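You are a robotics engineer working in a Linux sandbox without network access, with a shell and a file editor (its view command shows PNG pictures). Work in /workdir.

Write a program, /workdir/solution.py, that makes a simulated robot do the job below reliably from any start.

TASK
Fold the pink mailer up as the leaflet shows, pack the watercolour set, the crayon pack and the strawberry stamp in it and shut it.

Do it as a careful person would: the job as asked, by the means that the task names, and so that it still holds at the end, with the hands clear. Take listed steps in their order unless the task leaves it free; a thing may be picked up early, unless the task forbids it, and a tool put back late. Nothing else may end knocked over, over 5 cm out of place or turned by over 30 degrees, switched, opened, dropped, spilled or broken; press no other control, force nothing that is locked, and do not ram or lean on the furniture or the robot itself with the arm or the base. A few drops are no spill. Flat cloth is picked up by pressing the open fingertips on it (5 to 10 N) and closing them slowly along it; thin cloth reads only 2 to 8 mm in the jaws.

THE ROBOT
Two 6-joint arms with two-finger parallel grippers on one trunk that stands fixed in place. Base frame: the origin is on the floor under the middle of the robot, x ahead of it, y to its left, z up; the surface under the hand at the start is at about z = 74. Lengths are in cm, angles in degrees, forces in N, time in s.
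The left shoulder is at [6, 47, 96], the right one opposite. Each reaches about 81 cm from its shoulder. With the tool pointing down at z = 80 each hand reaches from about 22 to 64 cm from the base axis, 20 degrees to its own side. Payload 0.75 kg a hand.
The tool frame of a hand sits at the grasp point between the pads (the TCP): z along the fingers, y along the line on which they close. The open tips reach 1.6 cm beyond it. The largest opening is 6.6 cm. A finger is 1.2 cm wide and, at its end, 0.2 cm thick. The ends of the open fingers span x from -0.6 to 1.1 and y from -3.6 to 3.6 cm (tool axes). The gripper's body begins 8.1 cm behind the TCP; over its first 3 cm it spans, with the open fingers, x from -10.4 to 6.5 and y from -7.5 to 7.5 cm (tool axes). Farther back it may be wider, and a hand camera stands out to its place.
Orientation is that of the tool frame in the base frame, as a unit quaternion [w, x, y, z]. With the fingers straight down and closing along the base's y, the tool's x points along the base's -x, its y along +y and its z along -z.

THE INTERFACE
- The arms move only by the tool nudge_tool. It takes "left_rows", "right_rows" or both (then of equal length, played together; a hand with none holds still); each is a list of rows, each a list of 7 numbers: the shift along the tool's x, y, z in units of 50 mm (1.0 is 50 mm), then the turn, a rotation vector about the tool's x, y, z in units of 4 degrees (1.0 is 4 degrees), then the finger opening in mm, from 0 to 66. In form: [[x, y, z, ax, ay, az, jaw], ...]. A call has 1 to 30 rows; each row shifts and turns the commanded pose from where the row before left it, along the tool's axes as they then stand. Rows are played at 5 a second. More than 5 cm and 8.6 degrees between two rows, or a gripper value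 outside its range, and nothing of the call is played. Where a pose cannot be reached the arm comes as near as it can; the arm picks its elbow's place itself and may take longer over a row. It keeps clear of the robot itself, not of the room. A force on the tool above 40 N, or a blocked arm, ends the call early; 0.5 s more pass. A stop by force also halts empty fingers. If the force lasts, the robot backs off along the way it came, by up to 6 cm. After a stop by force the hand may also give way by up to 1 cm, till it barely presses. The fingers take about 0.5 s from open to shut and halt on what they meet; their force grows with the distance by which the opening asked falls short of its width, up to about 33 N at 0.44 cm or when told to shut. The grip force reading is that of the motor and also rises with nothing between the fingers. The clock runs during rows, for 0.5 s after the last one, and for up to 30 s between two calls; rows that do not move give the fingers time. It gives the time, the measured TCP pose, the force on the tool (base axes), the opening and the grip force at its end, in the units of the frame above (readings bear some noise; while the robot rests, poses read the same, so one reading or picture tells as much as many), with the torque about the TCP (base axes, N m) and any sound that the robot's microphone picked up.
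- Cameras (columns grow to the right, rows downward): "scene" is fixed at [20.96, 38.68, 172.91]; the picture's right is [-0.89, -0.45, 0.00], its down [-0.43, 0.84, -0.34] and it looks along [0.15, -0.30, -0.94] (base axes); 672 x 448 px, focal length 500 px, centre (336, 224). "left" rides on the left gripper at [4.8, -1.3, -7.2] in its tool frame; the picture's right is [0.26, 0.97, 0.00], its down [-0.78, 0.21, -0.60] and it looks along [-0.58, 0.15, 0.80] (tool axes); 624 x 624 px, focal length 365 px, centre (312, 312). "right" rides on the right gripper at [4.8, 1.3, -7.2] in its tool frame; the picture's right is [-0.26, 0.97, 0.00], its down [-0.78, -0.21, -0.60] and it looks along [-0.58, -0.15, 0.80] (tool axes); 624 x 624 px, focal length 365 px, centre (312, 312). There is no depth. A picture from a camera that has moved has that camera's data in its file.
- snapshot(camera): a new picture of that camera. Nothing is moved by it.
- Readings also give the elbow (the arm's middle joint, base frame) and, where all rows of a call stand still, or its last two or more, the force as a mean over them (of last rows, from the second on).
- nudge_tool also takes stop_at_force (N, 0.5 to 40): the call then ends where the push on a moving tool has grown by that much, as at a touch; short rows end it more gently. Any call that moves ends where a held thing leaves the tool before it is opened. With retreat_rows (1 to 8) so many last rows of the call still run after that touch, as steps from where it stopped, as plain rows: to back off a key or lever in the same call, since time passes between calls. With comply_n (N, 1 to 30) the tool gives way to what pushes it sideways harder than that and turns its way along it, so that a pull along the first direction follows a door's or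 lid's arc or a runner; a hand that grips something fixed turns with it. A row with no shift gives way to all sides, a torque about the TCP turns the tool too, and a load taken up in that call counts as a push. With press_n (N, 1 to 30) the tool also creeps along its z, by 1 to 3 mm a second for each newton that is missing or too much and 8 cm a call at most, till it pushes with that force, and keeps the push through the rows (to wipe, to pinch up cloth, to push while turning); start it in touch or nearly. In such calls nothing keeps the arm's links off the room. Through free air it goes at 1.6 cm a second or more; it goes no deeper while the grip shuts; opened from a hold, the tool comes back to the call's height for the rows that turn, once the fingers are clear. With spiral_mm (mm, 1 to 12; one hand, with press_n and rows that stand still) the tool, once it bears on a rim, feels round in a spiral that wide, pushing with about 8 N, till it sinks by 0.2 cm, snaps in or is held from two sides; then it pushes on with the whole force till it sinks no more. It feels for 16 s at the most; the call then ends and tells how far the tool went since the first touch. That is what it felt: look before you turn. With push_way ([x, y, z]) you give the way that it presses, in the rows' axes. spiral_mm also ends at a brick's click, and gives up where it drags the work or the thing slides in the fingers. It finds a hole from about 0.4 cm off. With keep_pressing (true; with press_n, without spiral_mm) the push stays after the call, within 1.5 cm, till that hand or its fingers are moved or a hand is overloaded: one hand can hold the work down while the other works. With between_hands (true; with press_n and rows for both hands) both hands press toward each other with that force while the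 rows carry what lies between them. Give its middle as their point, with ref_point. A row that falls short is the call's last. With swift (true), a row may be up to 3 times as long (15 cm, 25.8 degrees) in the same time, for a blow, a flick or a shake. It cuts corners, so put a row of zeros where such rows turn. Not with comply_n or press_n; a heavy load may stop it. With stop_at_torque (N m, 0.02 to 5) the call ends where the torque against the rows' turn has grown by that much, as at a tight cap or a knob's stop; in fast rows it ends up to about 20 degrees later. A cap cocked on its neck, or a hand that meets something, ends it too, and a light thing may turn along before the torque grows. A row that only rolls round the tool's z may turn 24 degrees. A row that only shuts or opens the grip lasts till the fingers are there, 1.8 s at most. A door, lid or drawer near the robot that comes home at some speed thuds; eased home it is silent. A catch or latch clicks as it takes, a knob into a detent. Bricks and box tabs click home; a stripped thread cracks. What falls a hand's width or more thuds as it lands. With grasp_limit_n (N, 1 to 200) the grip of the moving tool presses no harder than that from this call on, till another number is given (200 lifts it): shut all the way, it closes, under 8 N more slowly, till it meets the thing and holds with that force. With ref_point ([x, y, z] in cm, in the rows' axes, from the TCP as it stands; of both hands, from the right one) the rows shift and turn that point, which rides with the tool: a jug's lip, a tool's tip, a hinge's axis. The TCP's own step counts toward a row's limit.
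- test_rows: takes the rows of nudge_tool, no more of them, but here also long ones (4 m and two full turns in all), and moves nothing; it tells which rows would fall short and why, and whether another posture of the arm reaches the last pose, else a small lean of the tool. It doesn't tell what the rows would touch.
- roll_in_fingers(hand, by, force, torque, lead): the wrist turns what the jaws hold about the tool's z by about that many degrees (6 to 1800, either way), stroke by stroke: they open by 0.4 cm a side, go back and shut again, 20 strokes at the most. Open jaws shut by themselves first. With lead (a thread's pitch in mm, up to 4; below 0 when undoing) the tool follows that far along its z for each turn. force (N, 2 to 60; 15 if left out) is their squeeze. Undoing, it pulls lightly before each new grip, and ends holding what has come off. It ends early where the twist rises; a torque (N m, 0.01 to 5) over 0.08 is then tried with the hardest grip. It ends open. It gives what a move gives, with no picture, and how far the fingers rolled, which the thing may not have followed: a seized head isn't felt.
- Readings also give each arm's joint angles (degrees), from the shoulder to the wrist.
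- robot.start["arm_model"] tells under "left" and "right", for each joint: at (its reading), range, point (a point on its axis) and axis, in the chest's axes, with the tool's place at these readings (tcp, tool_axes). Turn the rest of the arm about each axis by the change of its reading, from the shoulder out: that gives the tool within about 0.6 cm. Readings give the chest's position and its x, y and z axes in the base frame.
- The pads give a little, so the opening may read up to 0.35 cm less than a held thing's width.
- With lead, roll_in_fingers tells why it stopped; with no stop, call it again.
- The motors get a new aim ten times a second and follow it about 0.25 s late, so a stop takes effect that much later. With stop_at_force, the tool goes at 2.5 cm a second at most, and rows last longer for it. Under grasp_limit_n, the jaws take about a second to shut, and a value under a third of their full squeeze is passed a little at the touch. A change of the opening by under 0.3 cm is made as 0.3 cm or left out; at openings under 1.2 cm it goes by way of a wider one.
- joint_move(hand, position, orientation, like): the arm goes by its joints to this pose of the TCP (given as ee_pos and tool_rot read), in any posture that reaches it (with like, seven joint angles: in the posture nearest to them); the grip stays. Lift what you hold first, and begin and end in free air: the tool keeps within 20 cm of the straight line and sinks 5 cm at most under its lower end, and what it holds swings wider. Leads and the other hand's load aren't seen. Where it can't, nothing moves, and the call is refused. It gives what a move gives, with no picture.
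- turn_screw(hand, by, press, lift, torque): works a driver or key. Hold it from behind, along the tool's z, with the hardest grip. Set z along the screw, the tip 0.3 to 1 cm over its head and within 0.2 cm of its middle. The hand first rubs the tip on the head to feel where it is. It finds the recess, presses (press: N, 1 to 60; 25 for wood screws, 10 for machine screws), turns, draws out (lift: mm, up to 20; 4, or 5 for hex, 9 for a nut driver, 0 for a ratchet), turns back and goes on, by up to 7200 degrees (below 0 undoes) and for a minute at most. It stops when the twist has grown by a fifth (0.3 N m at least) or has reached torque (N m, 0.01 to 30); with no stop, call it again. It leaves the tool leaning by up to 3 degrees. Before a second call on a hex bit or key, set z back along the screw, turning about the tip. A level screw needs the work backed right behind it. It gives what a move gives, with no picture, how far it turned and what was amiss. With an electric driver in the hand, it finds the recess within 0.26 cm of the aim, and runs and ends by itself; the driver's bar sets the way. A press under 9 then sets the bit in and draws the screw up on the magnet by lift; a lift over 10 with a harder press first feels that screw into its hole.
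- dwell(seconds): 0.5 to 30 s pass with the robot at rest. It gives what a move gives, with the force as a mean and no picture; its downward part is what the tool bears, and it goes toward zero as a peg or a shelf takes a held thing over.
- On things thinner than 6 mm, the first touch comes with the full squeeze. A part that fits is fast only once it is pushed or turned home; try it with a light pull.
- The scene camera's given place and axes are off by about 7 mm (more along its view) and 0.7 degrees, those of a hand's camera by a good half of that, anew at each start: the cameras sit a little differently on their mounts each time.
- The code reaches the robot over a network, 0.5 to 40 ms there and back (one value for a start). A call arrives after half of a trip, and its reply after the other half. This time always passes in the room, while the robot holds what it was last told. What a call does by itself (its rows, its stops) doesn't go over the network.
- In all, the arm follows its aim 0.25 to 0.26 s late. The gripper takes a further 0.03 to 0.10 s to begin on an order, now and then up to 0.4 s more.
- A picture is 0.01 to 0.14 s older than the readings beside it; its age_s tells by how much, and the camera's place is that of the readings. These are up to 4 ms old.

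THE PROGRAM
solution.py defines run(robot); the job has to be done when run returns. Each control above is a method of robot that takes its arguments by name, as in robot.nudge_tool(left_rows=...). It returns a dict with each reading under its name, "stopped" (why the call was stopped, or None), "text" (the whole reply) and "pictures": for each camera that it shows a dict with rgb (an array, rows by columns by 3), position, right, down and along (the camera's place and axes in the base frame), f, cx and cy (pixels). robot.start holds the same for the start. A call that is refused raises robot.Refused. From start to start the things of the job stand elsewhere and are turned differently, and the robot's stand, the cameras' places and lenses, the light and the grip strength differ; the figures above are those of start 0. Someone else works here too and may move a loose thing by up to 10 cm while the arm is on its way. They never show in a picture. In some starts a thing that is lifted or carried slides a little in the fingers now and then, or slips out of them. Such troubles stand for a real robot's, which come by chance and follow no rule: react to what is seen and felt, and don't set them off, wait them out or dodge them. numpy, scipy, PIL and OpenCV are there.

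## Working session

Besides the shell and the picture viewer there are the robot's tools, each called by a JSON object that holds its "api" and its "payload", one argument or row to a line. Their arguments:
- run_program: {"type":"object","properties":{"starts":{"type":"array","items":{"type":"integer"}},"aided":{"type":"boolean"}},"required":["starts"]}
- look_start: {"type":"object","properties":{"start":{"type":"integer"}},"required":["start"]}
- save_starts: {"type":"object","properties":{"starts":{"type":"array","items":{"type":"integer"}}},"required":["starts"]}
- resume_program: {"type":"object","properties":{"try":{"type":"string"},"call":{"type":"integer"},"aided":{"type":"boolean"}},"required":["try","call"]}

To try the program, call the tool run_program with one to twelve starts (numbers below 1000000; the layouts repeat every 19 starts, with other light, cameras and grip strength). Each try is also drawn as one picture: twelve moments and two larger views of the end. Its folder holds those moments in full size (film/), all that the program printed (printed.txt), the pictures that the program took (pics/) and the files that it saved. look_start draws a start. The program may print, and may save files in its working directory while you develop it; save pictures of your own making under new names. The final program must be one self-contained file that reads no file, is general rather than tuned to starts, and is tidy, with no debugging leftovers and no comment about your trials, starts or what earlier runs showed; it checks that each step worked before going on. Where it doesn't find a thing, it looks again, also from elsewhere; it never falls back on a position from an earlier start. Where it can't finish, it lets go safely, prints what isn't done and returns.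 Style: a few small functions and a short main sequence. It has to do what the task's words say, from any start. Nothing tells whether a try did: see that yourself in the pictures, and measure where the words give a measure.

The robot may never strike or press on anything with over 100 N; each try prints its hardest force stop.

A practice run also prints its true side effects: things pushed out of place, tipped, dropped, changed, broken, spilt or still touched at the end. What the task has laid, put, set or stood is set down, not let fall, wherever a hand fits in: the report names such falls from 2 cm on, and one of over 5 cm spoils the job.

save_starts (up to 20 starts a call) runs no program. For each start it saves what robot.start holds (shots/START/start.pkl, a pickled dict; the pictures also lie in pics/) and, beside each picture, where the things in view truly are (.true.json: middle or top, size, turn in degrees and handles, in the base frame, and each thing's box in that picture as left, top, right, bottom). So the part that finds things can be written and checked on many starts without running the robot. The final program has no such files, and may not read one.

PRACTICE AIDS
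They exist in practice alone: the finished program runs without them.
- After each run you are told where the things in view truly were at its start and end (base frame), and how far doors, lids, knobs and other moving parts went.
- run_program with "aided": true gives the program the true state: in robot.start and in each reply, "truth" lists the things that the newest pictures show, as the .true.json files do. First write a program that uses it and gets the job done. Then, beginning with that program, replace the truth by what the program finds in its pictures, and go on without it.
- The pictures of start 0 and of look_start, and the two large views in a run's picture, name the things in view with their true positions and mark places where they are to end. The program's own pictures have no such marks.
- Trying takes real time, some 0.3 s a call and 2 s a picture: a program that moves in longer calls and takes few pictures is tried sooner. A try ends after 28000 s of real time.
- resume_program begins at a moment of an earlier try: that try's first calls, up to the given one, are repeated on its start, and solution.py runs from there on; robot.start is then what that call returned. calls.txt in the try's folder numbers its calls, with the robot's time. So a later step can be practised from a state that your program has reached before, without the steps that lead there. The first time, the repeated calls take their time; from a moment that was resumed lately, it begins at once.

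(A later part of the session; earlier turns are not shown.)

```bash
cd /workdir; cat src/a_head.py src/b_arm.py
```

```text
"""Fold the pink mailer, pack the three things from the board in it and shut it.

Lengths are in cm and angles in degrees. The mailer's frame has its origin on the table under the middle of the
bottom panel, u (first axis) toward the lid, v to the left and w up.
"""
import cv2
import numpy as np
from scipy.ndimage import map_coordinates
from scipy.optimize import least_squares
from scipy.spatial.transform import Rotation

X, Y, Z = np.eye(3)
SIDE = {"left": 1, "right": -1}
TABLE = 74.0


class Trouble(Exception):
    """A step did not work."""


def vec(*values):
    return np.array(values, float)


def unit(v):
    return np.asarray(v, float) / np.linalg.norm(v)


def sin(angle):
    return np.sin(np.radians(angle))


def cos(angle):
    return np.cos(np.radians(angle))


def wrap(angle, period=360.0):
    return (angle + period / 2) % period - period / 2


def rot(axis, angle):
    """Rotation matrix about a unit axis."""
    x, y, z = axis
    k = np.array([[0, -z, y], [z, 0, -x], [-y, x, 0]])
    return np.eye(3) + sin(angle) * k + (1 - cos(angle)) * k @ k


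def from_rotvec(v):
    return Rotation.from_rotvec(v, degrees=True).as_matrix()


def to_rotvec(matrix):
    return Rotation.from_matrix(matrix).as_rotvec(degrees=True)


def axes(z, y):
    """Tool axes with the fingers along z, closing as nearly along y as possible."""
    z = unit(z)
    y = unit(y - z * np.dot(y, z))
    return np.column_stack([np.cross(y, z), y, z])


# ---------------------------------------------------------------- arms

UPPER_ARM, ELBOW_BEND, FOREARM, WRIST_TO_TCP = 30.59, 11.23, 30.0, 19.98
WRIST_AXES = np.array([[0, 0, 1], [0, 1, 0], [-1, 0, 0.0]])
JOINT_LOW, JOINT_HIGH = vec(-60, -60, 20, -150, 8, -167), vec(120, 67, 160, 150, 122, 167)
OPEN, SHUT = 66.0, 0.0
LOG = []  #DEV


def forward(side, q):
    """TCP position and tool axes at these six joint angles."""
    turn = rot(Z, -side * q[0])
    p = vec(6, 47 * side, 96) + turn @ rot(Y, q[1] + ELBOW_BEND) @ Z * UPPER_ARM
    turn = turn @ rot(Y, q[1] + q[2] - 90)
    p = p + turn[:, 0] * FOREARM
    turn = turn @ rot(X, -side * q[3]) @ rot(Y, q[4]) @ rot(X, -side * q[5])
    return p + turn[:, 0] * WRIST_TO_TCP, turn @ WRIST_AXES


def inverse(side, p, tool):
    """Joint angles for a TCP pose, or None where it is out of reach."""
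    w = p - tool[:, 2] * WRIST_TO_TCP - vec(6, 47 * side, 96)
    d = np.linalg.norm(w)
    if not 10 < d < UPPER_ARM + FOREARM - 0.01:
        return None
    heading = np.degrees(np.arctan2(w[1], w[0]))
    shoulder = np.degrees(np.arctan2(np.hypot(w[0], w[1]), w[2])
                          - np.arccos((d * d + UPPER_ARM ** 2 - FOREARM ** 2) / (2 * d * UPPER_ARM)))
    elbow = 180 - np.degrees(np.arccos((UPPER_ARM ** 2 + FOREARM ** 2 - d * d) / (2 * UPPER_ARM * FOREARM)))
    m = (rot(Z, heading) @ rot(Y, shoulder + elbow - 90)).T @ tool @ WRIST_AXES.T
    roll, pitch, spin = np.degrees([np.arctan2(m[1, 0], -m[2, 0]), np.arccos(np.clip(m[0, 0], -1, 1)),
                                    np.arctan2(m[0, 1], m[0, 2])])
    return vec(-side * heading, shoulder - ELBOW_BEND, elbow + ELBOW_BEND, -side * roll, pitch, -side * spin)


def lag(side, q, way):
    """How far each joint stays behind its command, by weight and by friction, having last moved that way."""
    p, tool = forward(side, q)
    reach = np.linalg.norm((p - 14 * tool[:, 2])[:2] - (6, 47 * side))
    return vec(0.18, 0.0245 * reach, 0.55, 0.15, 0.25, 0.2) * way - vec(0, 0.031 * reach, 0.3, 0, 0, 0)


class Arm:
    """One arm: its calibration, where it is meant to be and what it was last told."""

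    def __init__(self, name, reading):
        self.name, self.side = name, SIDE[name]
        self.offset = np.zeros(6)  # true joint angles minus read ones
        self.mount = np.zeros(6)  # shift and turn of the camera on its mount
        self.sag = np.zeros(3)  # commanded place minus the one reached, apart from friction
        self.jaw = OPEN
        self.update(reading)
        self.restart()

    def restart(self):
        """Carry on from where the arm stands."""
        self.aim = self.drive = self.read.copy()
        self.trail = np.zeros(6)  # -1 to 1: the way each joint last moved
        self.told = forward(self.side, self.read)

    def update(self, reading):
        self.read = np.delete(reading[self.name + "_joint angles"], 2)
        self.width = reading[self.name + "_grip_width"]
        self.force = np.array(reading[self.name + "_force"])

    def pose(self):
        """Where the TCP truly is."""
        return forward(self.side, self.read + self.offset)

    def goal(self):
        """Where the TCP is meant to be."""
        return forward(self.side, self.aim + self.offset)

    def learn(self):
        self.sag = np.clip(self.sag + self.goal()[0] - self.pose()[0], -1, 1)
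        print("   learn", self.name, self.sag.round(2))  #DEV

    def joints(self, p, tool):
        """The joint readings at which the TCP truly has this pose, or None."""
        q = inverse(self.side, p, tool)
        if q is None:
            return None
        q = q - self.offset
        return q if np.all((q > JOINT_LOW) & (q < JOINT_HIGH)) else None

    def row(self, q, jaw):
        """The row that takes the arm on to the joint readings q, with its friction made up for."""
        p, tool = forward(self.side, q)
        drive = inverse(self.side, p + self.sag, tool)
        drive = q if drive is None or np.abs(drive - q).max() > 20 else drive
        self.trail = np.clip(self.trail + (drive - self.drive) / 0.25, -1, 1)
        self.aim, self.drive, self.jaw = q, drive, jaw
        p, tool = forward(self.side, drive + lag(self.side, drive, self.trail))
        p0, tool0 = self.told
        shift, swing = p - p0, to_rotvec(tool0.T @ tool)
        share = 1 / max(1, np.linalg.norm(shift) / 4.9, np.linalg.norm(swing) / 8.4)
        self.told = p0 + shift * share, tool0 @ from_rotvec(swing * share)
        return [float(x) for x in (*tool0.T @ shift * share / 5, *swing * share / 4, jaw)]

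    def line(self, poses, step, turn):
        """Joint readings and openings, row by row, along straight lines through (position, axes, opening) poses."""
        (p0, tool0), jaw0, last, track = self.goal(), self.jaw, self.aim, []
        for p, tool, jaw in poses:
            swing = to_rotvec(tool0.T @ tool)
            n = int(max(np.linalg.norm(p - p0) / step, np.linalg.norm(swing) / turn, abs(jaw - jaw0) / 16)) + 1
            for t in np.arange(1, n + 1) / n:
                q = self.joints(p0 + (p - p0) * t, tool0 @ from_rotvec(swing * t))
                if q is None or np.abs(q - last).max() > 40:
                    raise Trouble(f"the {self.name} hand can't reach {np.round(p, 1)}")
                track.append((q, jaw0 + (jaw - jaw0) * t))
                last = q
            p0, tool0, jaw0 = p, tool, jaw
        return track

    def sweep(self, q, jaw):
        """Joint readings and openings, row by row, on the way to q by the joints."""
        poses = [forward(self.side, self.aim + (q - self.aim) * t) for t in np.linspace(0, 1, 13)]
        n = 12 * max(max(np.linalg.norm(b[0] - a[0]) / 2.8, np.linalg.norm(to_rotvec(a[1].T @ b[1])) / 6.0)
                     for a, b in zip(poses, poses[1:]))
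        return [(self.aim + (q - self.aim) * t, jaw) for t in np.linspace(0, 1, int(n) + 2)[1:]]


class Rig:
    """The robot with both arms and the scene camera's calibration."""

    def __init__(self, robot):
        self.robot = robot
        self.left, self.right = self.arms = [Arm(name, robot.start) for name in SIDE]
        self.scene_mount = np.zeros(6)
        for arm in self.arms:
            self.align(arm)

    def play(self, tracks, **options):
        """Play {arm: track} together. Tells whether every row was played."""
        n = max(len(track) for track in tracks.values())
        tracks = {arm: track + track[-1:] * (n - len(track)) for arm, track in tracks.items()}
        for i in range(0, n, 30):
            rows = {arm.name + "_rows": [arm.row(*step) for step in track[i:i + 30]] for arm, track in tracks.items()}
            reply = self.robot.nudge_tool(**rows, **options)
            self.update(reply)
            for a in tracks: LOG.append((a.name, inverse(a.side, *a.told), a.read, a.aim, a.drive, a.trail, a.force, reply["time_s"]))  #DEV
            short = [arm for arm in tracks if reply["stopped"] or f"{arm.name} hand out of reach" in reply["text"]]
            for arm in short:
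                print("SHORT", arm.name, reply["stopped"], [l for l in reply["text"].split("\n") if "reach" in l])  #DEV
                arm.restart()
            if short:
                return False
        return True

    def update(self, reply):
        self.reply = reply
        for arm in self.arms:
            arm.update(reply)

    def move(self, arm, *poses, step=1.0, turn=4.0, **options):
        return self.play({arm: arm.line(poses, step, turn)}, **options)

    def approach(self, arm, *poses, **options):
        """Move in free air and learn from where the hand comes to rest."""
        self.move(arm, *poses, **options)
        arm.learn()

    def align(self, arm):
        """In free air: name the present pose outright, so that later rows add to a command that is known."""
        p, tool = forward(arm.side, arm.read)
        told = p, tool
        self.update(self.robot.joint_move(hand=arm.name, position=p.tolist(), like=np.insert(arm.read, 2, 0).tolist(),
                                          orientation=np.roll(Rotation.from_matrix(tool).as_quat(), 1).tolist()))
        arm.restart()
        arm.told = told
```

```bash
cd /workdir; cat src/c_vision.py src/d_setup.py
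```

```text
# ---------------------------------------------------------------- the mailer's shape

CARD = 0.3  # thickness
HALF_DEPTH, HALF_WIDTH, HEIGHT = 6.65, 10.83, 6.8


def mirrored(half):
    return half + [(u, -v) for u, v in reversed(half)]


def panel_table():
    """name: (parent, point on its crease, crease axis for folding up, outline in the flat blank)."""
    panels = {
        "base": (None, (0, 0), X, mirrored([(-6.65, 10.83), (6.65, 10.83)])),
        "front": ("base", (-6.65, 0), Y, mirrored([(-13.3, 1.2), (-13.3, 10.5), (-6.65, 10.5)]) + [(-12.4, 0)]),
        "back": ("base", (6.65, 0), -Y, mirrored([(6.65, 10.5), (13.45, 10.5)])),
        "lid": ("back", (13.45, 0), -Y, mirrored([(13.45, 9.7), (26.15, 9.7)])),
        "tuck": ("lid", (26.15, 0), -Y, mirrored([(26.15, 9.23), (30.5, 9.23), (31.9, 8.65), (32.5, 7.27)])),
    }
    ear = [(6.85, 10.5), (6.9, 16.65), (11.77, 16.65), (13.07, 14.1), (13.25, 10.5)]
    wing = [(13.6, 9.7), (14.5, 11.97), (15.95, 13.5), (17.8, 14.8), (19.3, 15.53), (23.7, 15.53), (25.7, 9.7)]
    for s in (1, -1):
        for name, parent, v, outline in (
                ("front ear", "front", 10.5, [(-u, v) for u, v in ear]),
                ("back ear", "back", 10.5, ear),
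                ("wing", "lid", 9.7, wing),
                ("outer", "base", 10.83, [(-6.7, 10.83), (-6.7, 17.65), (6.7, 17.65), (6.7, 10.83)]),
                ("top", ("outer", s), 17.65, [(-6.4, 17.65), (-6.4, 18.34), (6.4, 18.34), (6.4, 17.65)]),
                ("inner", ("top", s), 18.34, [(-6.35, 18.34), (-6.1, 24.87), (6.1, 24.87), (6.35, 18.34)])):
            panels[name, s] = (parent, (0, s * v), s * X, [(a, s * b) for a, b in outline])
    return {name: (parent, vec(*point, CARD / 2), axis, np.array([(u, v, CARD / 2) for u, v in outline]))
            for name, (parent, point, axis, outline) in panels.items()}


PANELS = panel_table()
SLOTS = [np.array([(u + a, v + b, CARD / 2) for a, b in ((-1.35, -0.2), (1.35, -0.2), (1.35, 0.2), (-1.35, 0.2))])
         for u in (-3.4, 3.4) for v in (-10.14, 10.14)]


class Mailer:
    """Where the mailer lies and how far each crease is folded."""

    def __init__(self, x, y, yaw):
        self.state = {"x": x, "y": y, "yaw": yaw, **{name: 0.0 for name in PANELS}}

    def frame(self):
        return vec(self.state["x"], self.state["y"], TABLE), rot(Z, self.state["yaw"])

    def placements(self):
        """name: (turn, shift) that take a panel from the flat blank to the base frame."""
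        origin, turn = self.frame()
        placed = {None: (turn, origin)}
        for name, (parent, point, axis, _) in PANELS.items():
            turn, shift = placed[parent]
            fold = turn @ rot(axis, self.state[name])
            placed[name] = fold, shift + turn @ point - fold @ point
        return placed

    def outlines(self):
        """The corners of the panels, then those of the slots."""
        placed = self.placements()
        shapes = [(name, panel[3]) for name, panel in PANELS.items()] + [("base", slot) for slot in SLOTS]
        return [outline @ placed[name][0].T + placed[name][1] for name, outline in shapes]

    def edge_points(self):
        corners = np.vstack(self.outlines())
        return corners[EDGE_FROM] + (corners[EDGE_TO] - corners[EDGE_FROM]) * EDGE_SHARE[:, None]


def edge_samples(spacing=0.6):
    """For points spread along all edges: the corners they lie between and how far along."""
    samples, first = [], 0
    for outline in Mailer(0, 0, 0).outlines():
        for i, j in zip(range(len(outline)), np.roll(range(len(outline)), -1)):
            n = int(np.linalg.norm(outline[j] - outline[i]) / spacing)
            samples += [(first + i, first + j, (k + 0.5) / n) for k in range(n if n > 1 else 0)]
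        first += len(outline)
    return (np.array(column) for column in zip(*samples))


EDGE_FROM, EDGE_TO, EDGE_SHARE = edge_samples()


# ---------------------------------------------------------------- pictures

CAMERA_PLACE = vec(4.82, -1.27, -7.22)  # of the left hand, in its tool frame; the right one is mirrored
CAMERA_AXES = axes(vec(-0.578, 0.152, 0.802), vec(-0.775, 0.204, -0.597))


class View:
    """A picture, and the calibrated camera that took it."""

    def __init__(self, rig, arm=None):
        name = arm.name if arm else "scene"
        reply = rig.robot.snapshot(camera=name)
        picture = reply["pictures"][name]
        rig.truth = reply.get("truth")  #DEV
        self.rig, self.arm, self.rgb, self.f = rig, arm, picture["rgb"], picture["f"]
        self.centre = vec(picture["cx"], picture["cy"]) - 0.5
        self.given = np.array(picture["position"]), axes(picture["along"], np.array(picture["down"]))
        self.read = arm.read.copy() if arm else None
        self.aim()

    def aim(self):
        """Work out the camera's true place and axes from the present calibration."""
        if self.arm:
            mirror = vec(1, self.arm.side, 1)
            p, tool = forward(self.arm.side, self.read + self.arm.offset)
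            self.place = p + tool @ (CAMERA_PLACE * mirror + self.arm.mount[:3])
            self.axes = tool @ from_rotvec(self.arm.mount[3:]) @ (
                CAMERA_AXES * mirror[:, None] * vec(self.arm.side, 1, 1))
        else:
            self.place = self.given[0] + self.rig.scene_mount[:3]
            self.axes = from_rotvec(self.rig.scene_mount[3:]) @ self.given[1]

    def depth(self, points):
        return (points - self.place) @ self.axes[:, 2]

    def project(self, points):
        seen = (points - self.place) @ self.axes
        return seen[..., :2] / np.maximum(seen[..., 2:], 0.5) * self.f + self.centre

    def colours(self):
        """How pink each pixel is (below 0: the blue table), and whether it shows something other than the robot."""
        r, g, b = cv2.split(cv2.GaussianBlur(self.rgb.astype(np.float32), (0, 0), 0.8))
        pink = np.minimum(r - g, r + b - 2 * g + 10) / (r + g + b + 60)
        return pink, (r + g + b > 330) | (b - r > 0.09 * (r + g + b) + 12) | (pink > 0.075) & (r - g > 20)

    def plan(self, image, height, middle, reach, scale):
        """An image of this view as seen from above on a level plane: rows along x, columns along y."""
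        ticks = np.arange(-reach * scale, reach * scale + 1) / scale
        x, y = np.meshgrid(ticks + middle[0], ticks + middle[1], indexing="ij")
        points = np.stack([x, y, np.full_like(x, height)], -1)
        pixels = np.where(self.depth(points)[..., None] > 1, self.project(points), -9).astype(np.float32)
        return cv2.remap(image, pixels[..., 0], pixels[..., 1], cv2.INTER_LINEAR)

    def silhouette(self, mailer):
        mask = np.zeros(self.rgb.shape[:2], np.uint8)
        for i, outline in enumerate(mailer.outlines()):
            if self.depth(outline).min() > 0.5 or i < len(PANELS):
                corners = np.clip(self.project(in_front(outline, self)), -3e3, 3e3)
                if len(corners) > 2 and (i < len(PANELS) or not mailer.state["front"]):
                    cv2.fillPoly(mask, [np.round(corners * 8).astype(np.int32)], int(i < len(PANELS)), shift=3)
        return mask


def in_front(outline, view, near=2.0):
    """The part of a polygon that lies in front of the camera."""
    kept, depth = [], view.depth(outline) - near
    for a, b, da, db in zip(outline, np.roll(outline, -1, 0), depth, np.roll(depth, -1)):
        if da > 0:
            kept.append(a)
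        if da * db < 0:
            kept.append(a + (b - a) * da / (da - db))
    return np.reshape(kept, (-1, 3))


def sample(image, pixels):
    return map_coordinates(image, [pixels[..., 1], pixels[..., 0]], order=1, output=np.float32)


def match_edges(view, mailer, reach):
    """Seek the mailer's outline within `reach` pixels of where it is expected: (samples, pixels, normals)."""
    corners, points = np.vstack(mailer.outlines()), mailer.edge_points()
    pixels = view.project(points)
    along = view.project(points + (corners[EDGE_TO] - corners[EDGE_FROM]) * 0.01) - pixels
    normals = along[:, ::-1] * vec(1, -1) / (np.linalg.norm(along, axis=1, keepdims=True) + 1e-9)
    mask = view.silhouette(mailer)
    sides = sample(mask, pixels - 2 * normals) - sample(mask, pixels + 2 * normals)
    inside = np.all((pixels > 4) & (pixels < np.array(mask.shape[::-1]) - 5), axis=1)
    index = np.flatnonzero((np.abs(sides) > 0.7) & inside & (view.depth(points) > 3))
    normals = normals[index] * np.sign(sides[index])[:, None]
    steps = np.arange(-reach - 4, reach + 5)
    lines = pixels[index, None] + normals[:, None] * steps[:, None]
    pink, clear = (sample(image, lines) for image in view.colours())
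    fits = (pink[:, 1:-7] > 0.045) & (clear[:, 1:-7] > 0.9) & (
        (pink[:, 7:-1] < 0.02) & (clear[:, 7:-1] > 0.9) | (pink[:, 6:-2] < 0.0) & (clear[:, 6:-2] > 0.9))
    drop = (pink[:, 2:-6] + pink[:, 3:-5] - pink[:, 5:-3] - pink[:, 6:-2]) / 2
    score = drop * fits / (1 + (steps[4:-4] / reach) ** 2)
    best, rows = np.clip(score.argmax(1), 1, 2 * reach - 1), np.arange(len(index))
    before, at, after = (np.maximum(drop[rows, best + k], 0) for k in (-1, 0, 1))
    shift = steps[4:-4][best] + (after - before) / (before + at + after + 1e-9)
    found = score.max(1) > 0.03
    return index[found], (pixels[index] + normals * shift[:, None])[found], normals[found]


def fit_edges(views, mailer, start, spread, apply, reaches, extra=lambda: ()):
    """Adjust values, which `apply` puts into effect, till the outline matches. Gives the pixel errors left."""
    values = start
    for reach in reaches:
        apply(values)
        matches = [match_edges(view, mailer, reach) for view in views]

        def errors(trial):
            apply(trial)
            points = mailer.edge_points()
            return np.concatenate([((view.project(points[index]) - pixels) * normals).sum(1)
                                   for view, (index, pixels, normals) in zip(views, matches)])

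        def cost(trial):
            e = errors(trial) / max(reach / 5, 1)
            return np.r_[np.sign(e) * np.sqrt(np.log1p(e * e)), (trial - start) / spread * 2, extra()]

        values = least_squares(cost, values, x_scale=spread, max_nfev=8).x
    return errors(values)


def fit_mailer(views, mailer, spread, reaches=(30, 18, 10, 6, 4)):
    """Refine those entries of the mailer's state that `spread` names, each uncertain by about that much."""
    def apply(values):
        mailer.state.update(zip(spread, values))

    start = vec(*(mailer.state[name] for name in spread))
    return fit_edges(views, mailer, start, vec(*spread.values()), apply, reaches)


def find_blank(view):
    """Match the flat blank's shape against the pink in the scene picture."""
    scale, middle, reach = 2, (38, 5), 70
    pink, clear = view.colours()
    votes = view.plan(np.where(pink > 0.05, 1, -1).astype(np.float32) * clear, TABLE, middle, reach, scale)
    best = (0, None)
    for yaw in range(-180, 180, 3):
        shape = np.zeros((72 * scale + 1,) * 2, np.float32)
        for outline in Mailer(36, 36, yaw).outlines()[:len(PANELS)]:
            cv2.fillPoly(shape, [np.round(outline[:, 1::-1] * scale).astype(np.int32)], 1)
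        shape = 2 * shape - cv2.dilate(shape, np.ones((9, 9)))
        _, score, _, (column, row) = cv2.minMaxLoc(cv2.matchTemplate(votes, shape, cv2.TM_CCORR))
        if score > best[0]:
            best = score, Mailer(middle[0] - reach + row / scale + 36, middle[1] - reach + column / scale + 36, yaw)
    return best[1] if best[0] > 600 * scale ** 2 else None


FINGERTIPS = np.array([[0.82, -3.3, 1.6], [0.82, 3.3, 1.6]])  # the corners next to the camera, with open jaws


def find_fingertips(views):
    """The pixels of both fingertips: the fingers are what stays dark in all of one hand's pictures."""
    dark = cv2.GaussianBlur(np.max([view.rgb for view in views], axis=(0, 3)), (0, 0), 0.8) < 120
    rows, columns = np.nonzero(dark)
    pixels, side, found = np.c_[columns, rows].astype(float), views[0].arm.side, []
    for tip, way in zip(expected_fingertips(views[0])[::side], (vec(0.7 * side, -0.7), vec(-0.15 * side, -1))):
        near = pixels[np.linalg.norm(pixels - tip, axis=1) < 70]
        found.append(near[np.argsort(near @ way)[-3:]].mean(0) + way if len(near) > 3 else tip)
    return np.array(found[::side])


def expected_fingertips(view):
    p, tool = forward(view.arm.side, view.read + view.arm.offset)
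    return view.project(p + FINGERTIPS @ tool.T)


def calibrate(rig, mailer, views):
    """Fit the joints' offsets, the cameras' mounts and the blank's place to pictures of the flat blank."""
    own = [[view for view in views if view.arm is arm] for arm in rig.arms]
    tips = [find_fingertips(group) for group in own]

    def apply(values):
        mailer.state.update(zip(("x", "y", "yaw"), values))
        (rig.scene_mount, rig.left.offset, rig.left.mount, rig.right.offset,
         rig.right.mount) = values[3:].reshape(5, 6).copy()
        for view in views:
            view.aim()

    def tip_errors():
        return np.ravel([expected_fingertips(group[0]) - pixels for group, pixels in zip(own, tips)]) * 1.5

    start = np.r_[[mailer.state[name] for name in ("x", "y", "yaw")], np.zeros(30)]
    spread = np.r_[3, 3, 3, [0.7] * 6, [0.8, 0.6, 0.6, 3, 2, 4, *[0.35] * 6] * 2]
    errors = fit_edges(views, mailer, start, spread, apply, (70, 50, 35, 20, 10, 6, 4), tip_errors)
    print("calib", len(errors), np.median(np.abs(errors)).round(2), np.mean(np.abs(errors) < 1.5).round(2), "tips", (tip_errors() / 1.5).round(1), [round(mailer.state[k], 2) for k in ("x", "y", "yaw")])  #DEV
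    print(" scene", rig.scene_mount.round(2), "\n", *[(a.offset.round(2), a.mount.round(2)) for a in rig.arms])  #DEV
    return len(errors) > 600 and np.median(np.abs(errors)) < 1.0


# ---------------------------------------------------------------- getting ready

PARKED = vec(8, 12, 78, 0, 90, 8)  # joint readings with the hand up and out of the scene camera's way


def park(rig, *arms):
    rig.play({arm: arm.sweep(PARKED, arm.jaw) for arm in arms or rig.arms})


def leaning(heading, lean):
    """The direction of fingers that lean this far from straight down, the tips leading toward `heading`."""
    return vec(cos(heading) * sin(lean), sin(heading) * sin(lean), -cos(lean))


def viewpoint(arm, target, heading, lean, facing, distance):
    """Joint readings at which the hand's camera, turned toward `facing`, looks at the target; or None."""
    tool = axes(leaning(heading, lean), rot(Z, facing) @ Y)
    mirror = vec(1, arm.side, 1)
    p = target - tool @ (CAMERA_AXES[:, 2] * mirror * distance + CAMERA_PLACE * mirror)
    return arm.joints(p, tool) if p[2] > TABLE + 8 and min(p[0], p[0] - 14 * tool[0, 2]) > 30 else None


def survey(rig, arm, mailer, count=7):
    """Pictures of the flat blank from postures that differ as much as possible."""
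    origin, turn = mailer.frame()
    target = origin + turn @ vec(6, 0, 0)
    options = [viewpoint(arm, target, heading, lean, facing, distance)
               for heading in range(0, 360, 45) for lean in (10, 25, 40) for facing in range(0, 360, 30)
               for distance in (24, 30, 36)]
    options = np.array([q for q in options if q is not None and abs(q[3]) < 60 and 30 < q[4] and abs(q[5]) < 150
                        and (forward(arm.side, q)[1] @ CAMERA_AXES[:, 2])[2] < -0.75 and forward(arm.side, q)[0][0] < 50])
    weight = vec(2, 1, 1, 1.5, 1, 0.5)
    chosen = [options[np.argmin(np.abs((options - options.mean(0)) * weight).sum(1))]]
    while len(chosen) < count:
        chosen.append(options[np.argmax(np.min([np.linalg.norm((options - q) * weight, axis=1) for q in chosen], 0))])
    views = []
    for q in sorted(chosen, key=lambda q: q[5]):
        rig.play({arm: arm.sweep(q, OPEN)})
        views.append(View(rig, arm))
    park(rig, arm)
    return views


def get_ready(rig):
    """Find the blank and calibrate arms and cameras on it."""
    park(rig)
    scene = View(rig)
    mailer = find_blank(scene)
    if mailer is None:
        raise Trouble("the flat mailer isn't in view")
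    fit_mailer([scene], mailer, {"x": 2, "y": 2, "yaw": 3}, (8, 4))
    views = [scene] + survey(rig, rig.left, mailer) + survey(rig, rig.right, mailer)
    rig.views = views  #DEV
    if not calibrate(rig, mailer, views):
        raise Trouble("the cameras' pictures don't agree")
    return mailer
```

```bash
cd /workdir; cat dev/devlib.py dev/e11.py dev/e12.py dev/dry.py
```

```text
import pickle, os, sys, time
np.set_printoptions(precision=2, suppress=True, linewidth=200)
class Counted:
    def __init__(self, robot, n=0):
        self._r, self.n, self.start, self.Refused = robot, n, robot.start, robot.Refused
    def __getattr__(self, name):
        f = getattr(self._r, name)
        def g(**k):
            self.n += 1
            return f(**k)
        return g
def checkpoint(tag, rig, mailer, **extra):
    d = dict(arms=[dict(a.__dict__) for a in rig.arms], rig={k: v for k, v in rig.__dict__.items() if k not in ('robot', 'left', 'right', 'arms', 'views', 'reply', 'm')}, mailer=dict(mailer.__dict__), n=rig.robot.n, extra=extra)
    pickle.dump(d, open(f'ck_{tag}.pkl', 'wb')); print('CHECKPOINT', tag, 'call', rig.robot.n)
def restore(robot, path):
    d = pickle.load(open(path, 'rb'))
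    rig = Rig.__new__(Rig); rig.__dict__.update(d['rig']); rig.robot = Counted(robot, d['n']) if robot else None
    rig.arms = []
    for a in d['arms']:
        arm = Arm.__new__(Arm); arm.__dict__.update(a); rig.arms.append(arm)
    rig.left, rig.right = rig.arms
    m = Mailer(0, 0, 0); m.__dict__.update(d['mailer'])
    return rig, m
def overlay(view, mailer, name=None):
    im = view.rgb.copy()
    for o in mailer.outlines():
        o = in_front(o, view)
        if len(o) > 2: cv2.polylines(im, [np.round(np.clip(view.project(o), -3e3, 3e3) * 8).astype(np.int32)], True, (0, 255, 0), 1, cv2.LINE_AA, 3)
    if name: cv2.imwrite(name, im[..., ::-1])
    return im
def dump_views(name, views, mailer):
    pickle.dump(([dict({k: v for k, v in v.__dict__.items() if k not in ('rig', 'arm')}, armname=v.arm.name if v.arm else None) for v in views], dict(mailer.state)), open(name, 'wb'))
def load_views(name, rig):
    ds, st = pickle.load(open(name, 'rb')); out = []
    for d in ds:
        v = View.__new__(View); v.__dict__.update(d); v.rig = rig; v.arm = getattr(rig, d['armname']) if d['armname'] else None; out.append(v)
    m = Mailer(0, 0, 0); m.state.update(st)
    return out, m
def short(n):
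    w = n.replace('pink mailer', '').split()
    return ''.join(x[0] for x in w).upper() if len(w) > 1 else (w[0] if w else 'box')
KEYS = {'front ear': 'front ear', 'back ear': 'back ear', 'lid wing': 'wing', 'outer wall': 'outer', 'wall top': 'top', 'inner wall': 'inner'}
def true_state(T, yaw0):
    st = {}; axis = {}; piv = {}; cen = {}
    for t in T:
        if t['name'] == 'pink mailer': st.update(x=t['centre'][0], y=t['centre'][1], yaw=wrap(t['yaw'] + 90), tilt=t['tilt'])
        if 'now' in t and t['name'].startswith('pink'):
            w = t['name'].replace('pink mailer ', '').split(); s = {'left': 1, 'right': -1}.get(w[0])
            key = (KEYS[' '.join(w[1:])], s) if s else {'front wall': 'front', 'back wall': 'back', 'lid': 'lid'}.get(' '.join(w), 'tuck')
            st[key] = t['now']; axis[key] = np.array(t['axis']) * (s or 1); piv[key] = np.array(t['pivot']); cen[key] = np.array(t['centre'])
    Tm = rot(Z, st.get('yaw', yaw0))
    def elev(name):
        for s in (1, -1):
            if (name, s) in axis: a = Tm.T @ axis[name, s]; return np.degrees(np.arctan2(a[2], a[0]))
    if 'back' not in st and elev('back ear') is not None: st['back'] = elev('back ear')
    if 'front' not in st and elev('front ear') is not None: st['front'] = -elev('front ear')
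    if 'lid' not in st and 'back' in st and elev('wing') is not None: st['lid'] = wrap(elev('wing') - st['back'])
    for s in (1, -1):
        for k in ('top', 'inner'):
            if (k, s) in piv and ('outer', s) not in st and k == 'top' and 'x' in st:
                a = Tm.T @ (piv[k, s] - (st['x'], st['y'], 74.15)); st['outer', s] = np.degrees(np.arctan2(a[2], a[1] * s - 10.83))
    return st
def show(st):
    n = lambda k: k if isinstance(k, str) else 'LR'[k[1] < 0] + ''.join(w[0] for w in k[0].split())
    return ' '.join(f"{n(k)}={v:.{1 if k in ('x', 'y') else 0}f}" for k, v in st.items() if abs(v) > 2.5 or k in ('x', 'y', 'yaw'))
def truth(rig, tag='', *arms):
    T = []
    for a in arms or (None,): v = View(rig, a); T += rig.truth or []
    st = true_state(T, rig.m.state['yaw']); rig.true = st
    print(f'[{tag}] #{rig.robot.n}', show({k: st[k] for k in ['x', 'y', 'yaw', 'tilt', *PANELS] if k in st}))
    return v
def where(rig, mailer, tag='', *arms):
    o, T = mailer.frame()
    print(f'  ({tag})', *[f"{a.name[0]} miss {(T.T @ (a.pose()[0] - a.goal()[0])).round(1)} {np.linalg.norm(to_rotvec(a.pose()[1].T @ a.goal()[1])):.0f}deg F {a.force.round()} w {a.width}" for a in arms or rig.arms])
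def tip(mailer, point, heading, lean, close, jaw=OPEN, finger=0):
    """pose with a fingertip at point (mailer frame); close = direction of tool y in mailer frame"""
    o, T = mailer.frame()
    tool = T @ axes(leaning(heading, lean), np.array(close, float))
    return o + T @ np.array(point, float) - tool @ vec(0.25, finger * jaw / 20, 1.6), tool, jaw
def hop(rig, arm, pose):
    q = arm.joints(*pose[:2])
    if q is None: raise Trouble(f'unreachable {pose[0]} {inverse(arm.side, *pose[:2])}')
    print('hop', arm.name, q.round(0)); arm.sag = np.zeros(3)
    rig.play({arm: arm.sweep(q, pose[2])})
def tipat(arm, m, finger=0):
    o, T = m.frame(); p, R = arm.pose()
    return T.T @ (p + R @ vec(0.25, finger * arm.width / 2, 1.6) - o)
def relook(rig, m, tag='', arms=(None,), extra={}):
    v = truth(rig, tag, *arms[::-1])
    m.state.update({k: x for k, x in rig.true.items() if k != 'tilt'})
    e = fit_mailer([v], m, {'x': 1, 'y': 1, 'yaw': 3, **extra}, (12, 8, 4))
    print('    fit', len(e), np.median(np.abs(e)).round(2), np.round([m.state[k] for k in ('x', 'y', 'yaw', *extra)], 2))
    return v
def resume(robot, path, n, jaws=None):
    rig, m = restore(robot, path)
    return rig, m
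def ang(rig, name, arms=(None,)):
    for a in arms:
        View(rig, a)
        for t in rig.truth or []:
            if t['name'] == 'pink mailer ' + name: return t['now']
def hand(m, point, heading, lean, roll=0, jaw=SHUT, finger=0):
    """roll 0: y level, camera below; roll -90: y upright with +y down. z is that of the lowest corner"""
    o, T = m.frame()
    tool = T @ axes(leaning(heading, lean), rot(Z, heading) @ Y) @ rot(Z, roll)
    return o + T @ np.array(point, float) - tool @ vec(0.25, finger * jaw / 20, 1.6) + Z * (np.abs(tool[2, :2]) @ (0.6, 0.2)), tool, jaw
def both(rig, poses, step=1.0, turn=4.0):
    return rig.play({a: a.line(p, step, turn) for a, p in poses.items()})
def hops(rig, poses):
    rig.play({a: a.sweep(a.joints(*p[:2]), p[2]) for a, p in poses.items()})
def drag(rig, m, goal, u=10, v=13.5, depth=0.25, lean=30):
    P = lambda a, z: hand(m, (u, v * a.side, z), -70 * a.side - m.state['yaw'], lean)
    hops(rig, {a: P(a, 7) for a in rig.arms})
    both(rig, {a: [P(a, 1.5)] for a in rig.arms})
    both(rig, {a: [P(a, -depth)] for a in rig.arms}, 0.5)
    s0 = vec(*[m.state[k] for k in ('x', 'y', 'yaw')]); d = vec(*goal) - s0
    tracks = {a: [] for a in rig.arms}
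    for t in np.linspace(0, 1, int(np.abs(d * (1, 1, 0.4)).max() / 0.8) + 2):
        m.state.update(zip(('x', 'y', 'yaw'), s0 + d * t))
        for a in rig.arms: tracks[a].append((a.joints(*P(a, -depth)[:2]), SHUT))
    rig.play(tracks); where(rig, m, 'dragged')
    both(rig, {a: [P(a, 4)] for a in rig.arms})
def posed(m, **st):
    c = Mailer(0, 0, 0); c.state = dict(m.state); c.state.update(st); return c
def onpanel(m, name, point, z, y, jaw):
    """TCP pose fixed to a panel, given in flat coordinates"""
    turn, shift = m.placements()[name]
    return shift + turn @ vec(*point), turn @ axes(np.array(z, float), np.array(y, float)), jaw
STATES = {}
def _state(rig):
    import copy
    return copy.deepcopy(dict(arms=[dict(a.__dict__) for a in rig.arms], rig={k: v for k, v in rig.__dict__.items() if k not in ('robot', 'left', 'right', 'arms', 'views', 'reply', 'm', 'truth')}, mailer=dict(rig.m.__dict__), n=rig.robot.n))
def _save(rig):
    if getattr(rig, 'm', None) is not None and hasattr(rig.robot, 'n'):
        STATES[rig.robot.n] = _state(rig); pickle.dump(STATES, open('states.pkl', 'wb'))
_play = Rig.play
def _play2(self, tracks, **o):
    _save(self); r = _play(self, tracks, **o); _save(self); return r
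Rig.play = _play2
def at(robot, name, n):
    """state of try `name` after call n"""
    S = pickle.load(open(f'/workdir/runs/{name}/states.pkl', 'rb'))
    k = max(k for k in S if k <= n); d = S[k]; d['n'] = n
    pickle.dump(d, open('/tmp/_ck.pkl', 'wb'))
    rig, m = restore(robot, '/tmp/_ck.pkl'); STATES.update({j: s for j, s in S.items() if j < k})
    return rig, m
_restore = restore
def restore(robot, path):
    rig, m = _restore(robot, path); rig.m = m; return rig, m

_update = Rig.update
def _update2(self, reply):
    _update(self, reply)
    for l in reply['text'].split('\n'):
        if any(w in l for w in ('sound', 'click', 'heard', 'thud', 'microphone')): print('  SOUND', self.robot.n if hasattr(self.robot, 'n') else '', l[:150])
Rig.update = _update2
def run(robot):
    rig, m = at(robot, '030_start5', 106)
    L, R = rig.arms
    relook(rig, m, 'moved'); m.state.update({'x': 38.26, 'y': 13.3, 'yaw': -8.4, 'back': 73, 'lid': 0, ('wing', 1): 16})
    H = lambda z: hand(m, (0, -7, z), 85, 28, -90)
    hop(rig, R, H(12)); rig.approach(R, H(1.2)); rig.move(R, H(-2.2), step=0.5); where(rig, m, 'hold', R)
    A = lambda a, c, z=0: hand(m, (-6.65 - (6.65 - c) * cos(a), 4.5, (6.65 - c) * sin(a) + z), 0, 5, -90, OPEN, 1)
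    hop(rig, L, A(0, 4, 12)); rig.approach(L, A(0, 3, 2), A(0, -1, 1.2)); rig.move(L, A(0, -0.8, -0.25), A(0, 1.6, -0.25), step=0.4); print(tipat(L, m, 1)); truth(rig, 'squeezed')
    for a, c in ((10, 1.6), (25, 1.6), (45, 1.4), (65, 1.1), (85, 1.5), (110, 1.5), (130, 1.5), (145, 1.5)):
        rig.move(L, A(a, c), step=0.5); print(tipat(L, m, 1), end=''); truth(rig, f'{a}', L)
    rig.update(rig.robot.dwell(seconds=8)); where(rig, m)
    rig.move(L, A(120, 1.5), A(95, 1.2), A(75, 0.5), A(75, -6)); park(rig, L); relook(rig, m, 'front')
def run(robot):
    rig, m = at(robot, '030_start5', 106)
    L, R = rig.arms
    data = []
    for a, (x, y), hd, lean in ((L, (54, 38), -100, 25), (R, (40, -14), 80, 30), (R, (48, -15), 10, 15)):
        rig.align(a)
        P = lambda dx, dy, z: (vec(x + dx, y + dy, 75.6 + z), axes(leaning(hd, lean), rot(Z, hd) @ Y), SHUT)
        hop(rig, a, P(0, 0, 8))
        for d in ((0, 0, 1), (0, 0, -0.3), (0, 0, -0.7), (0, 0, -1.1), (0.7, 0, -1), (-0.7, 0, -1), (0, 0.7, -1), (0, -0.7, -1), (0, 0, -0.5), (0, 0, 2), (3, 0, 2), (0, 3, 2), (0, 0, 2)):
            ok = rig.move(a, P(*d), step=0.5); r = rig.reply
            if ok and r.get('time_s'): data.append((a.side, inverse(a.side, *a.told), a.read, r[a.name + '_force'], r[a.name + '_moment'], r[a.name + '_ee_pos'], d))
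        rig.move(a, P(0, 0, 8)); park(rig, a)
        pickle.dump(data, open('press.pkl', 'wb'))
"""kinematic dry run of solution.py: catches unreachable poses, typos and tight clearances"""
import sys, os, io, contextlib, traceback
os.makedirs('/tmp/dry', exist_ok=True); os.chdir('/tmp/dry')
g = {'__name__': 'sol', 'DRY': True}
exec(compile(open('/workdir/solution.py').read(), 'solution.py', 'exec'), g)
exec(open('/workdir/dev/clear.py').read(), g)
np = g['np']; LIM = float(sys.argv[1]) if len(sys.argv) > 1 else 1.2
class Fake:
    start = {}; Refused = Exception
    def __getattr__(self, n): return lambda **k: {}
margins = []; notes = {}
def play(self, tracks, **o):
    where = [f for f in traceback.extract_stack() if f.filename == 'solution.py' and f.name not in ('move', 'approach', 'both', 'hop', 'hops', 'travel', 'park', 'go', 'follow')][-2:]
    tag = '/'.join(f'{f.name}:{f.lineno}' for f in where)
    n = max(len(t) for t in tracks.values())
    for i in range(n):
        for arm, track in tracks.items():
            q, jaw = track[min(i, len(track) - 1)]
            arm.aim = arm.read = q; arm.jaw = jaw; arm.width = jaw / 10
            d = np.minimum(q - g['JOINT_LOW'], g['JOINT_HIGH'] - q); margins.append((round(d.min()), tag, arm.name, int(d.argmin()) + 1, q.round(0)))
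        if LIM > 0 and (i % 2 == 0 or i == n - 1):
            for arm in tracks:
                other = self.left if arm is self.right else self.right
                O = np.vstack(list(g['hand_points'](other, other.aim, other.jaw).values()))
                for k, c in g['clearances'](self, self.m, arm, arm.aim, arm.jaw, O).items():
                    if c < (LIM + 1.5 if k[1] in ('plate', 'other hand') else LIM - 0.7 if k[0] == 'finger' else LIM): d = notes.setdefault((tag, arm.name[0]), {}); d[k] = min(c, d.get(k, 9))
    self.reply = {'text': '', 'stopped': None}
    return True
g["Rig"].align = lambda s, a: None; g["Rig"].play = play; g['Rig'].update = lambda s, r: None
for n in ('truth', 'relook', 'checkpoint', 'where', 'ang', 'look', 'check', 'report'): g[n] = lambda *a, **k: None
g.update(g.get('DRY_STUBS', {}))
buf = io.StringIO()
try:
    with contextlib.redirect_stdout(buf): g['run'](Fake())
    print('dry ok; least margin', min(margins, key=lambda x: x[0]) if margins else None)
except Exception:
    print(''.join(l for l in traceback.format_exc().splitlines(True)[-12:] if '^^' not in l and '~~' not in l))
for (tag, a), d in notes.items(): print(tag, a, '; '.join(f"{k[0]}-{k[1] if isinstance(k[1], str) else k[1][0] + ' ' + 'LR'[k[1][1] < 0]} {c:.1f}" for k, c in d.items()))
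```

View /workdir/start0/pics/000_scene.png

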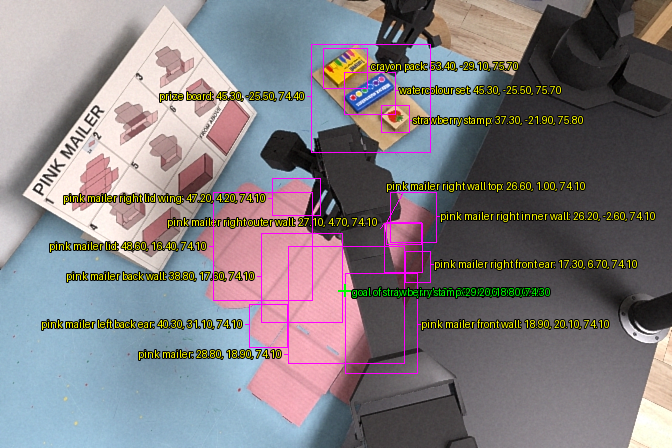

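```bash
cd /workdir; cat dev/clear.py dev/e9.py dev/e10.py; cat last.sh; ls pics | head -50; ls runs/033_start5 runs/030_start5/film; cat runs/033_start5/printed.txt | head -30
```

```text
"""hand model and clearances (dev only); exec'd into the solution's globals"""
def _box(x, y, z, s=1.0):
    g = np.stack(np.meshgrid(*[np.linspace(a, b, max(2, int((b - a) / s) + 1)) for a, b in (x, y, z)], indexing='ij'), -1)
    k = np.ones(g.shape[:3], bool); k[1:-1, 1:-1, 1:-1] = False
    return g[k]
_BODY = {'rail': _box((-2.3, 2.3), (-7.5, 7.5), (-11.1, -8.1)), 'cam': _box((2, 6.5), (-3, 3), (-11, -6.8)), 'dummy': _box((-10.4, -2), (-2.6, 2.6), (-13, -8.1)), 'wrist': _box((-3, 3), (-3, 3), (-23, -11), 1.5)}
def hand_points(arm, q, jaw):
    p, T = forward(arm.side, q + arm.offset); parts = dict(_BODY)
    t = np.linspace(0.35, 1, 8)
    parts['finger'] = np.array([(0.25 + a * (0.6 + 1.1 * k), s * (jaw / 20 + b * (0.2 + 2.2 * k)), 1.6 - 9.7 * k) for k in t for a in (-1, 1) for b in (0, 1) for s in (-1, 1)])
    out = {k: p + v @ T.T for k, v in parts.items()}
    w = p - T[:, 2] * WRIST_TO_TCP; qq = q + arm.offset
    e = vec(6, 47 * arm.side, 96) + rot(Z, -arm.side * qq[0]) @ rot(Y, qq[1] + ELBOW_BEND) @ Z * UPPER_ARM
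    out['forearm'] = np.array([w + (e - w) * k + d * 3 for k in np.linspace(0, 0.7, 12) for d in np.vstack([np.eye(3), -np.eye(3)])])
    return out
def _poly_dist(P, outline):
    a, b = outline, np.roll(outline, -1, 0); d = b - a
    t = np.clip(((P[:, None, :2] - a[:, :2]) * d[:, :2]).sum(-1) / (d[:, :2] ** 2).sum(-1), 0, 1)
    dist = np.linalg.norm(P[:, None, :2] - a[:, :2] - t[..., None] * d[:, :2], axis=-1).min(1)
    cross = ((a[:, 1] > P[:, None, 1]) != (b[:, 1] > P[:, None, 1])) & (P[:, None, 0] < a[:, 0] + (P[:, None, 1] - a[:, 1]) * d[:, 0] / (d[:, 1] + 1e-12))
    return np.hypot(np.where(cross.sum(1) % 2, 0, dist), P[:, 2] - 0.15)
def clearances(rig, m, arm, q, jaw, others):
    out = {}; H = hand_points(arm, q, jaw); pl = m.placements()
    for part, P in H.items():
        if part != 'finger': out[part, 'table'] = P[:, 2].min() - TABLE
        out[part, 'plate'] = np.hypot(np.maximum(P[:, 0] - 19.5, 0), np.maximum(np.maximum(P[:, 2] - 89, 84 - P[:, 2]), 0)).min()
        for name, (_, _, _, o) in PANELS.items():
            T, s = pl[name]
            if abs(T[2, 2]) > 0.999 and abs((s + T @ o[0])[2] - TABLE) < 0.5: continue
            out[part, name] = _poly_dist((P - s) @ T, o).min()
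        if others is not None: out[part, 'other hand'] = np.linalg.norm(P[::3, None] - others[::3], axis=-1).min()
    return out
def run(robot):
    rig, m = restore(robot, '/workdir/runs/018_start5/ck_A.pkl')
    L, R = rig.arms
    H = lambda z: hand(m, (0, -7, z), 90, 45, 0, 45)
    rig.move(R, hand(m, (-2, -3, 4), 90, 30, 0, 45)); relook(rig, m, 'start')
    u, h, e, lean = 21, 9.7, 15.53, 10
    G = lambda v, z: hand(m, (u, -e - v, z), 75, 42, 90, OPEN, -1)
    S = lambda v, z, j=OPEN: hand(m, (u, e + v, z), -90, lean, -90, j, 1)
    A = lambda a, c: S((e - h - c) * cos(a) - (e - h), (e - h - c) * sin(a))
    hops(rig, {L: S(1.5, 6), R: G(1.5, 6)})
    both(rig, {L: [S(1.0, 1.2)], R: [G(1.2, 1.2)]}); L.learn(); R.learn()
    both(rig, {L: [S(0.8, -0.1)], R: [G(1.0, -0.2)]}, 0.4)
    both(rig, {L: [S(-1.4, -0.1)], R: [G(-1.4, -0.2)]}, 0.4); print(tipat(L, m, 1), tipat(R, m, -1)); truth(rig, 'squeezed')
    for a, c, g in ((10, 1.4, 1.4), (25, 1.4, 1.2), (45, 1.2, 0.8), (65, 1.0, 0.4), (85, 1.8, 0.1)):
        both(rig, {L: [A(a, c)], R: [G(-g, -0.2)]}, 0.5); print(tipat(L, m, 1), tipat(R, m, -1)); truth(rig, 'lift', L)
    rig.move(R, G(1.5, 0.2), G(1.5, 5)); hop(rig, R, H(5)); relook(rig, m, 'up', (None,))
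    rig.move(R, H(1)); rig.move(R, H(-0.7), step=0.5)
    m.state["wing", 1] = 75
    W = lambda b, l, j: onpanel(posed(m, back=b, lid=l), ('wing', 1), (u, 13.8, 0.15), -Y, -Z, j)
    rig.move(L, W(0, 0, SHUT), step=0.5); rig.move(L, W(0, 0, SHUT)); where(rig, m, 'pinch')
    checkpoint('pinch', rig, m)
    for b, l in ((15, -15), (30, -30), (45, -45), (60, -60), (75, -75)):
        rig.move(L, W(b, l, SHUT), step=0.6); where(rig, m); truth(rig, f'{b}')
def run(robot):
    rig, m = at(robot, '028_start5', 70)
    L, R = rig.arms
    H = lambda v, z: hand(m, (-2, v, z), 90, 48, 0, 30)
    rig.move(R, H(-7, 2), H(-17, 2), H(-17, 1)); rig.move(R, H(-17, -0.7), step=0.5)
    def W(b, e, j=SHUT, d=14.0, bias=0, sg=1):
        mm = posed(m, back=b); mm.state['wing', 1] = e
        p, tool, j = onpanel(mm, ('wing', 1), (21, d, 0.15), -Y, sg * Z, j)
        return p, rot(m.frame()[1][:, 1], bias) @ tool, j
    rig.move(L, W(0, 60, 40, sg=-1), W(0, 60, 40, 24, sg=-1))
    hop(rig, L, W(0, 45, 40, 24)); rig.approach(L, W(0, 45, 40, 18)); rig.move(L, W(0, 45, 40), W(0, 45), W(0, 45), W(0, 45)); where(rig, m); truth(rig, 'pinch')
    last = (0, 45)
    for b, e in ((15, 38), (35, 20), (60, 5), (90, 0), (115, 0), (130, 0), (140, 0)):
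        rig.move(L, *[W(*(vec(*last) + (vec(b, e) - last) * t), bias=8) for t in (0.25, 0.5, 0.75, 1)], step=0.8); where(rig, m); truth(rig, f'{b}'); last = b, e
    rig.update(rig.robot.dwell(seconds=8))
    rig.move(L, *[W(b, 0) for b in range(130, 80, -8)]); truth(rig, 'back')
    rig.move(L, W(82, 0, 45), W(82, 0, 45, 21)); truth(rig, 'free'); truth(rig, 'free', L)
#!/bin/bash
d=$(ls -d /workdir/runs/*/ | tail -1); echo $d; grep -v '^   settle' $d/printed.txt | tail -n ${1:-60}
v.png
runs/030_start5/film:
00_119s.png
01_134s.png
02_142s.png
03_160s.png
04_162s.png
05_165s.png
06_179s.png
07_190s.png
08_199s.png
09_218s.png
10_237s.png
11_245s.png

runs/033_start5:
calls.txt
film
film.png
pics
press.pkl
printed.txt
solution.py
states.pkl
hop left [   1.   38.   80.   25.   69. -112.]
SHORT left stopped in row 1 (left hand): the force on the tool passed its limit at 40 N (the readings are from after the stop); the commanded pose is now the measured one []
hop right [ 35.  23. 109.  44.  31. -75.]
SHORT right stopped in row 1 (right hand): the force on the tool passed its limit at 40 N (the readings are from after the stop); the commanded pose is now the measured one []
hop right [39. 34. 84. -7. 47. 37.]
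SHORT right stopped in row 2 (right hand): the force on the tool passed its limit at 40 N (the readings are from after the stop); the commanded pose is now the measured one []
```

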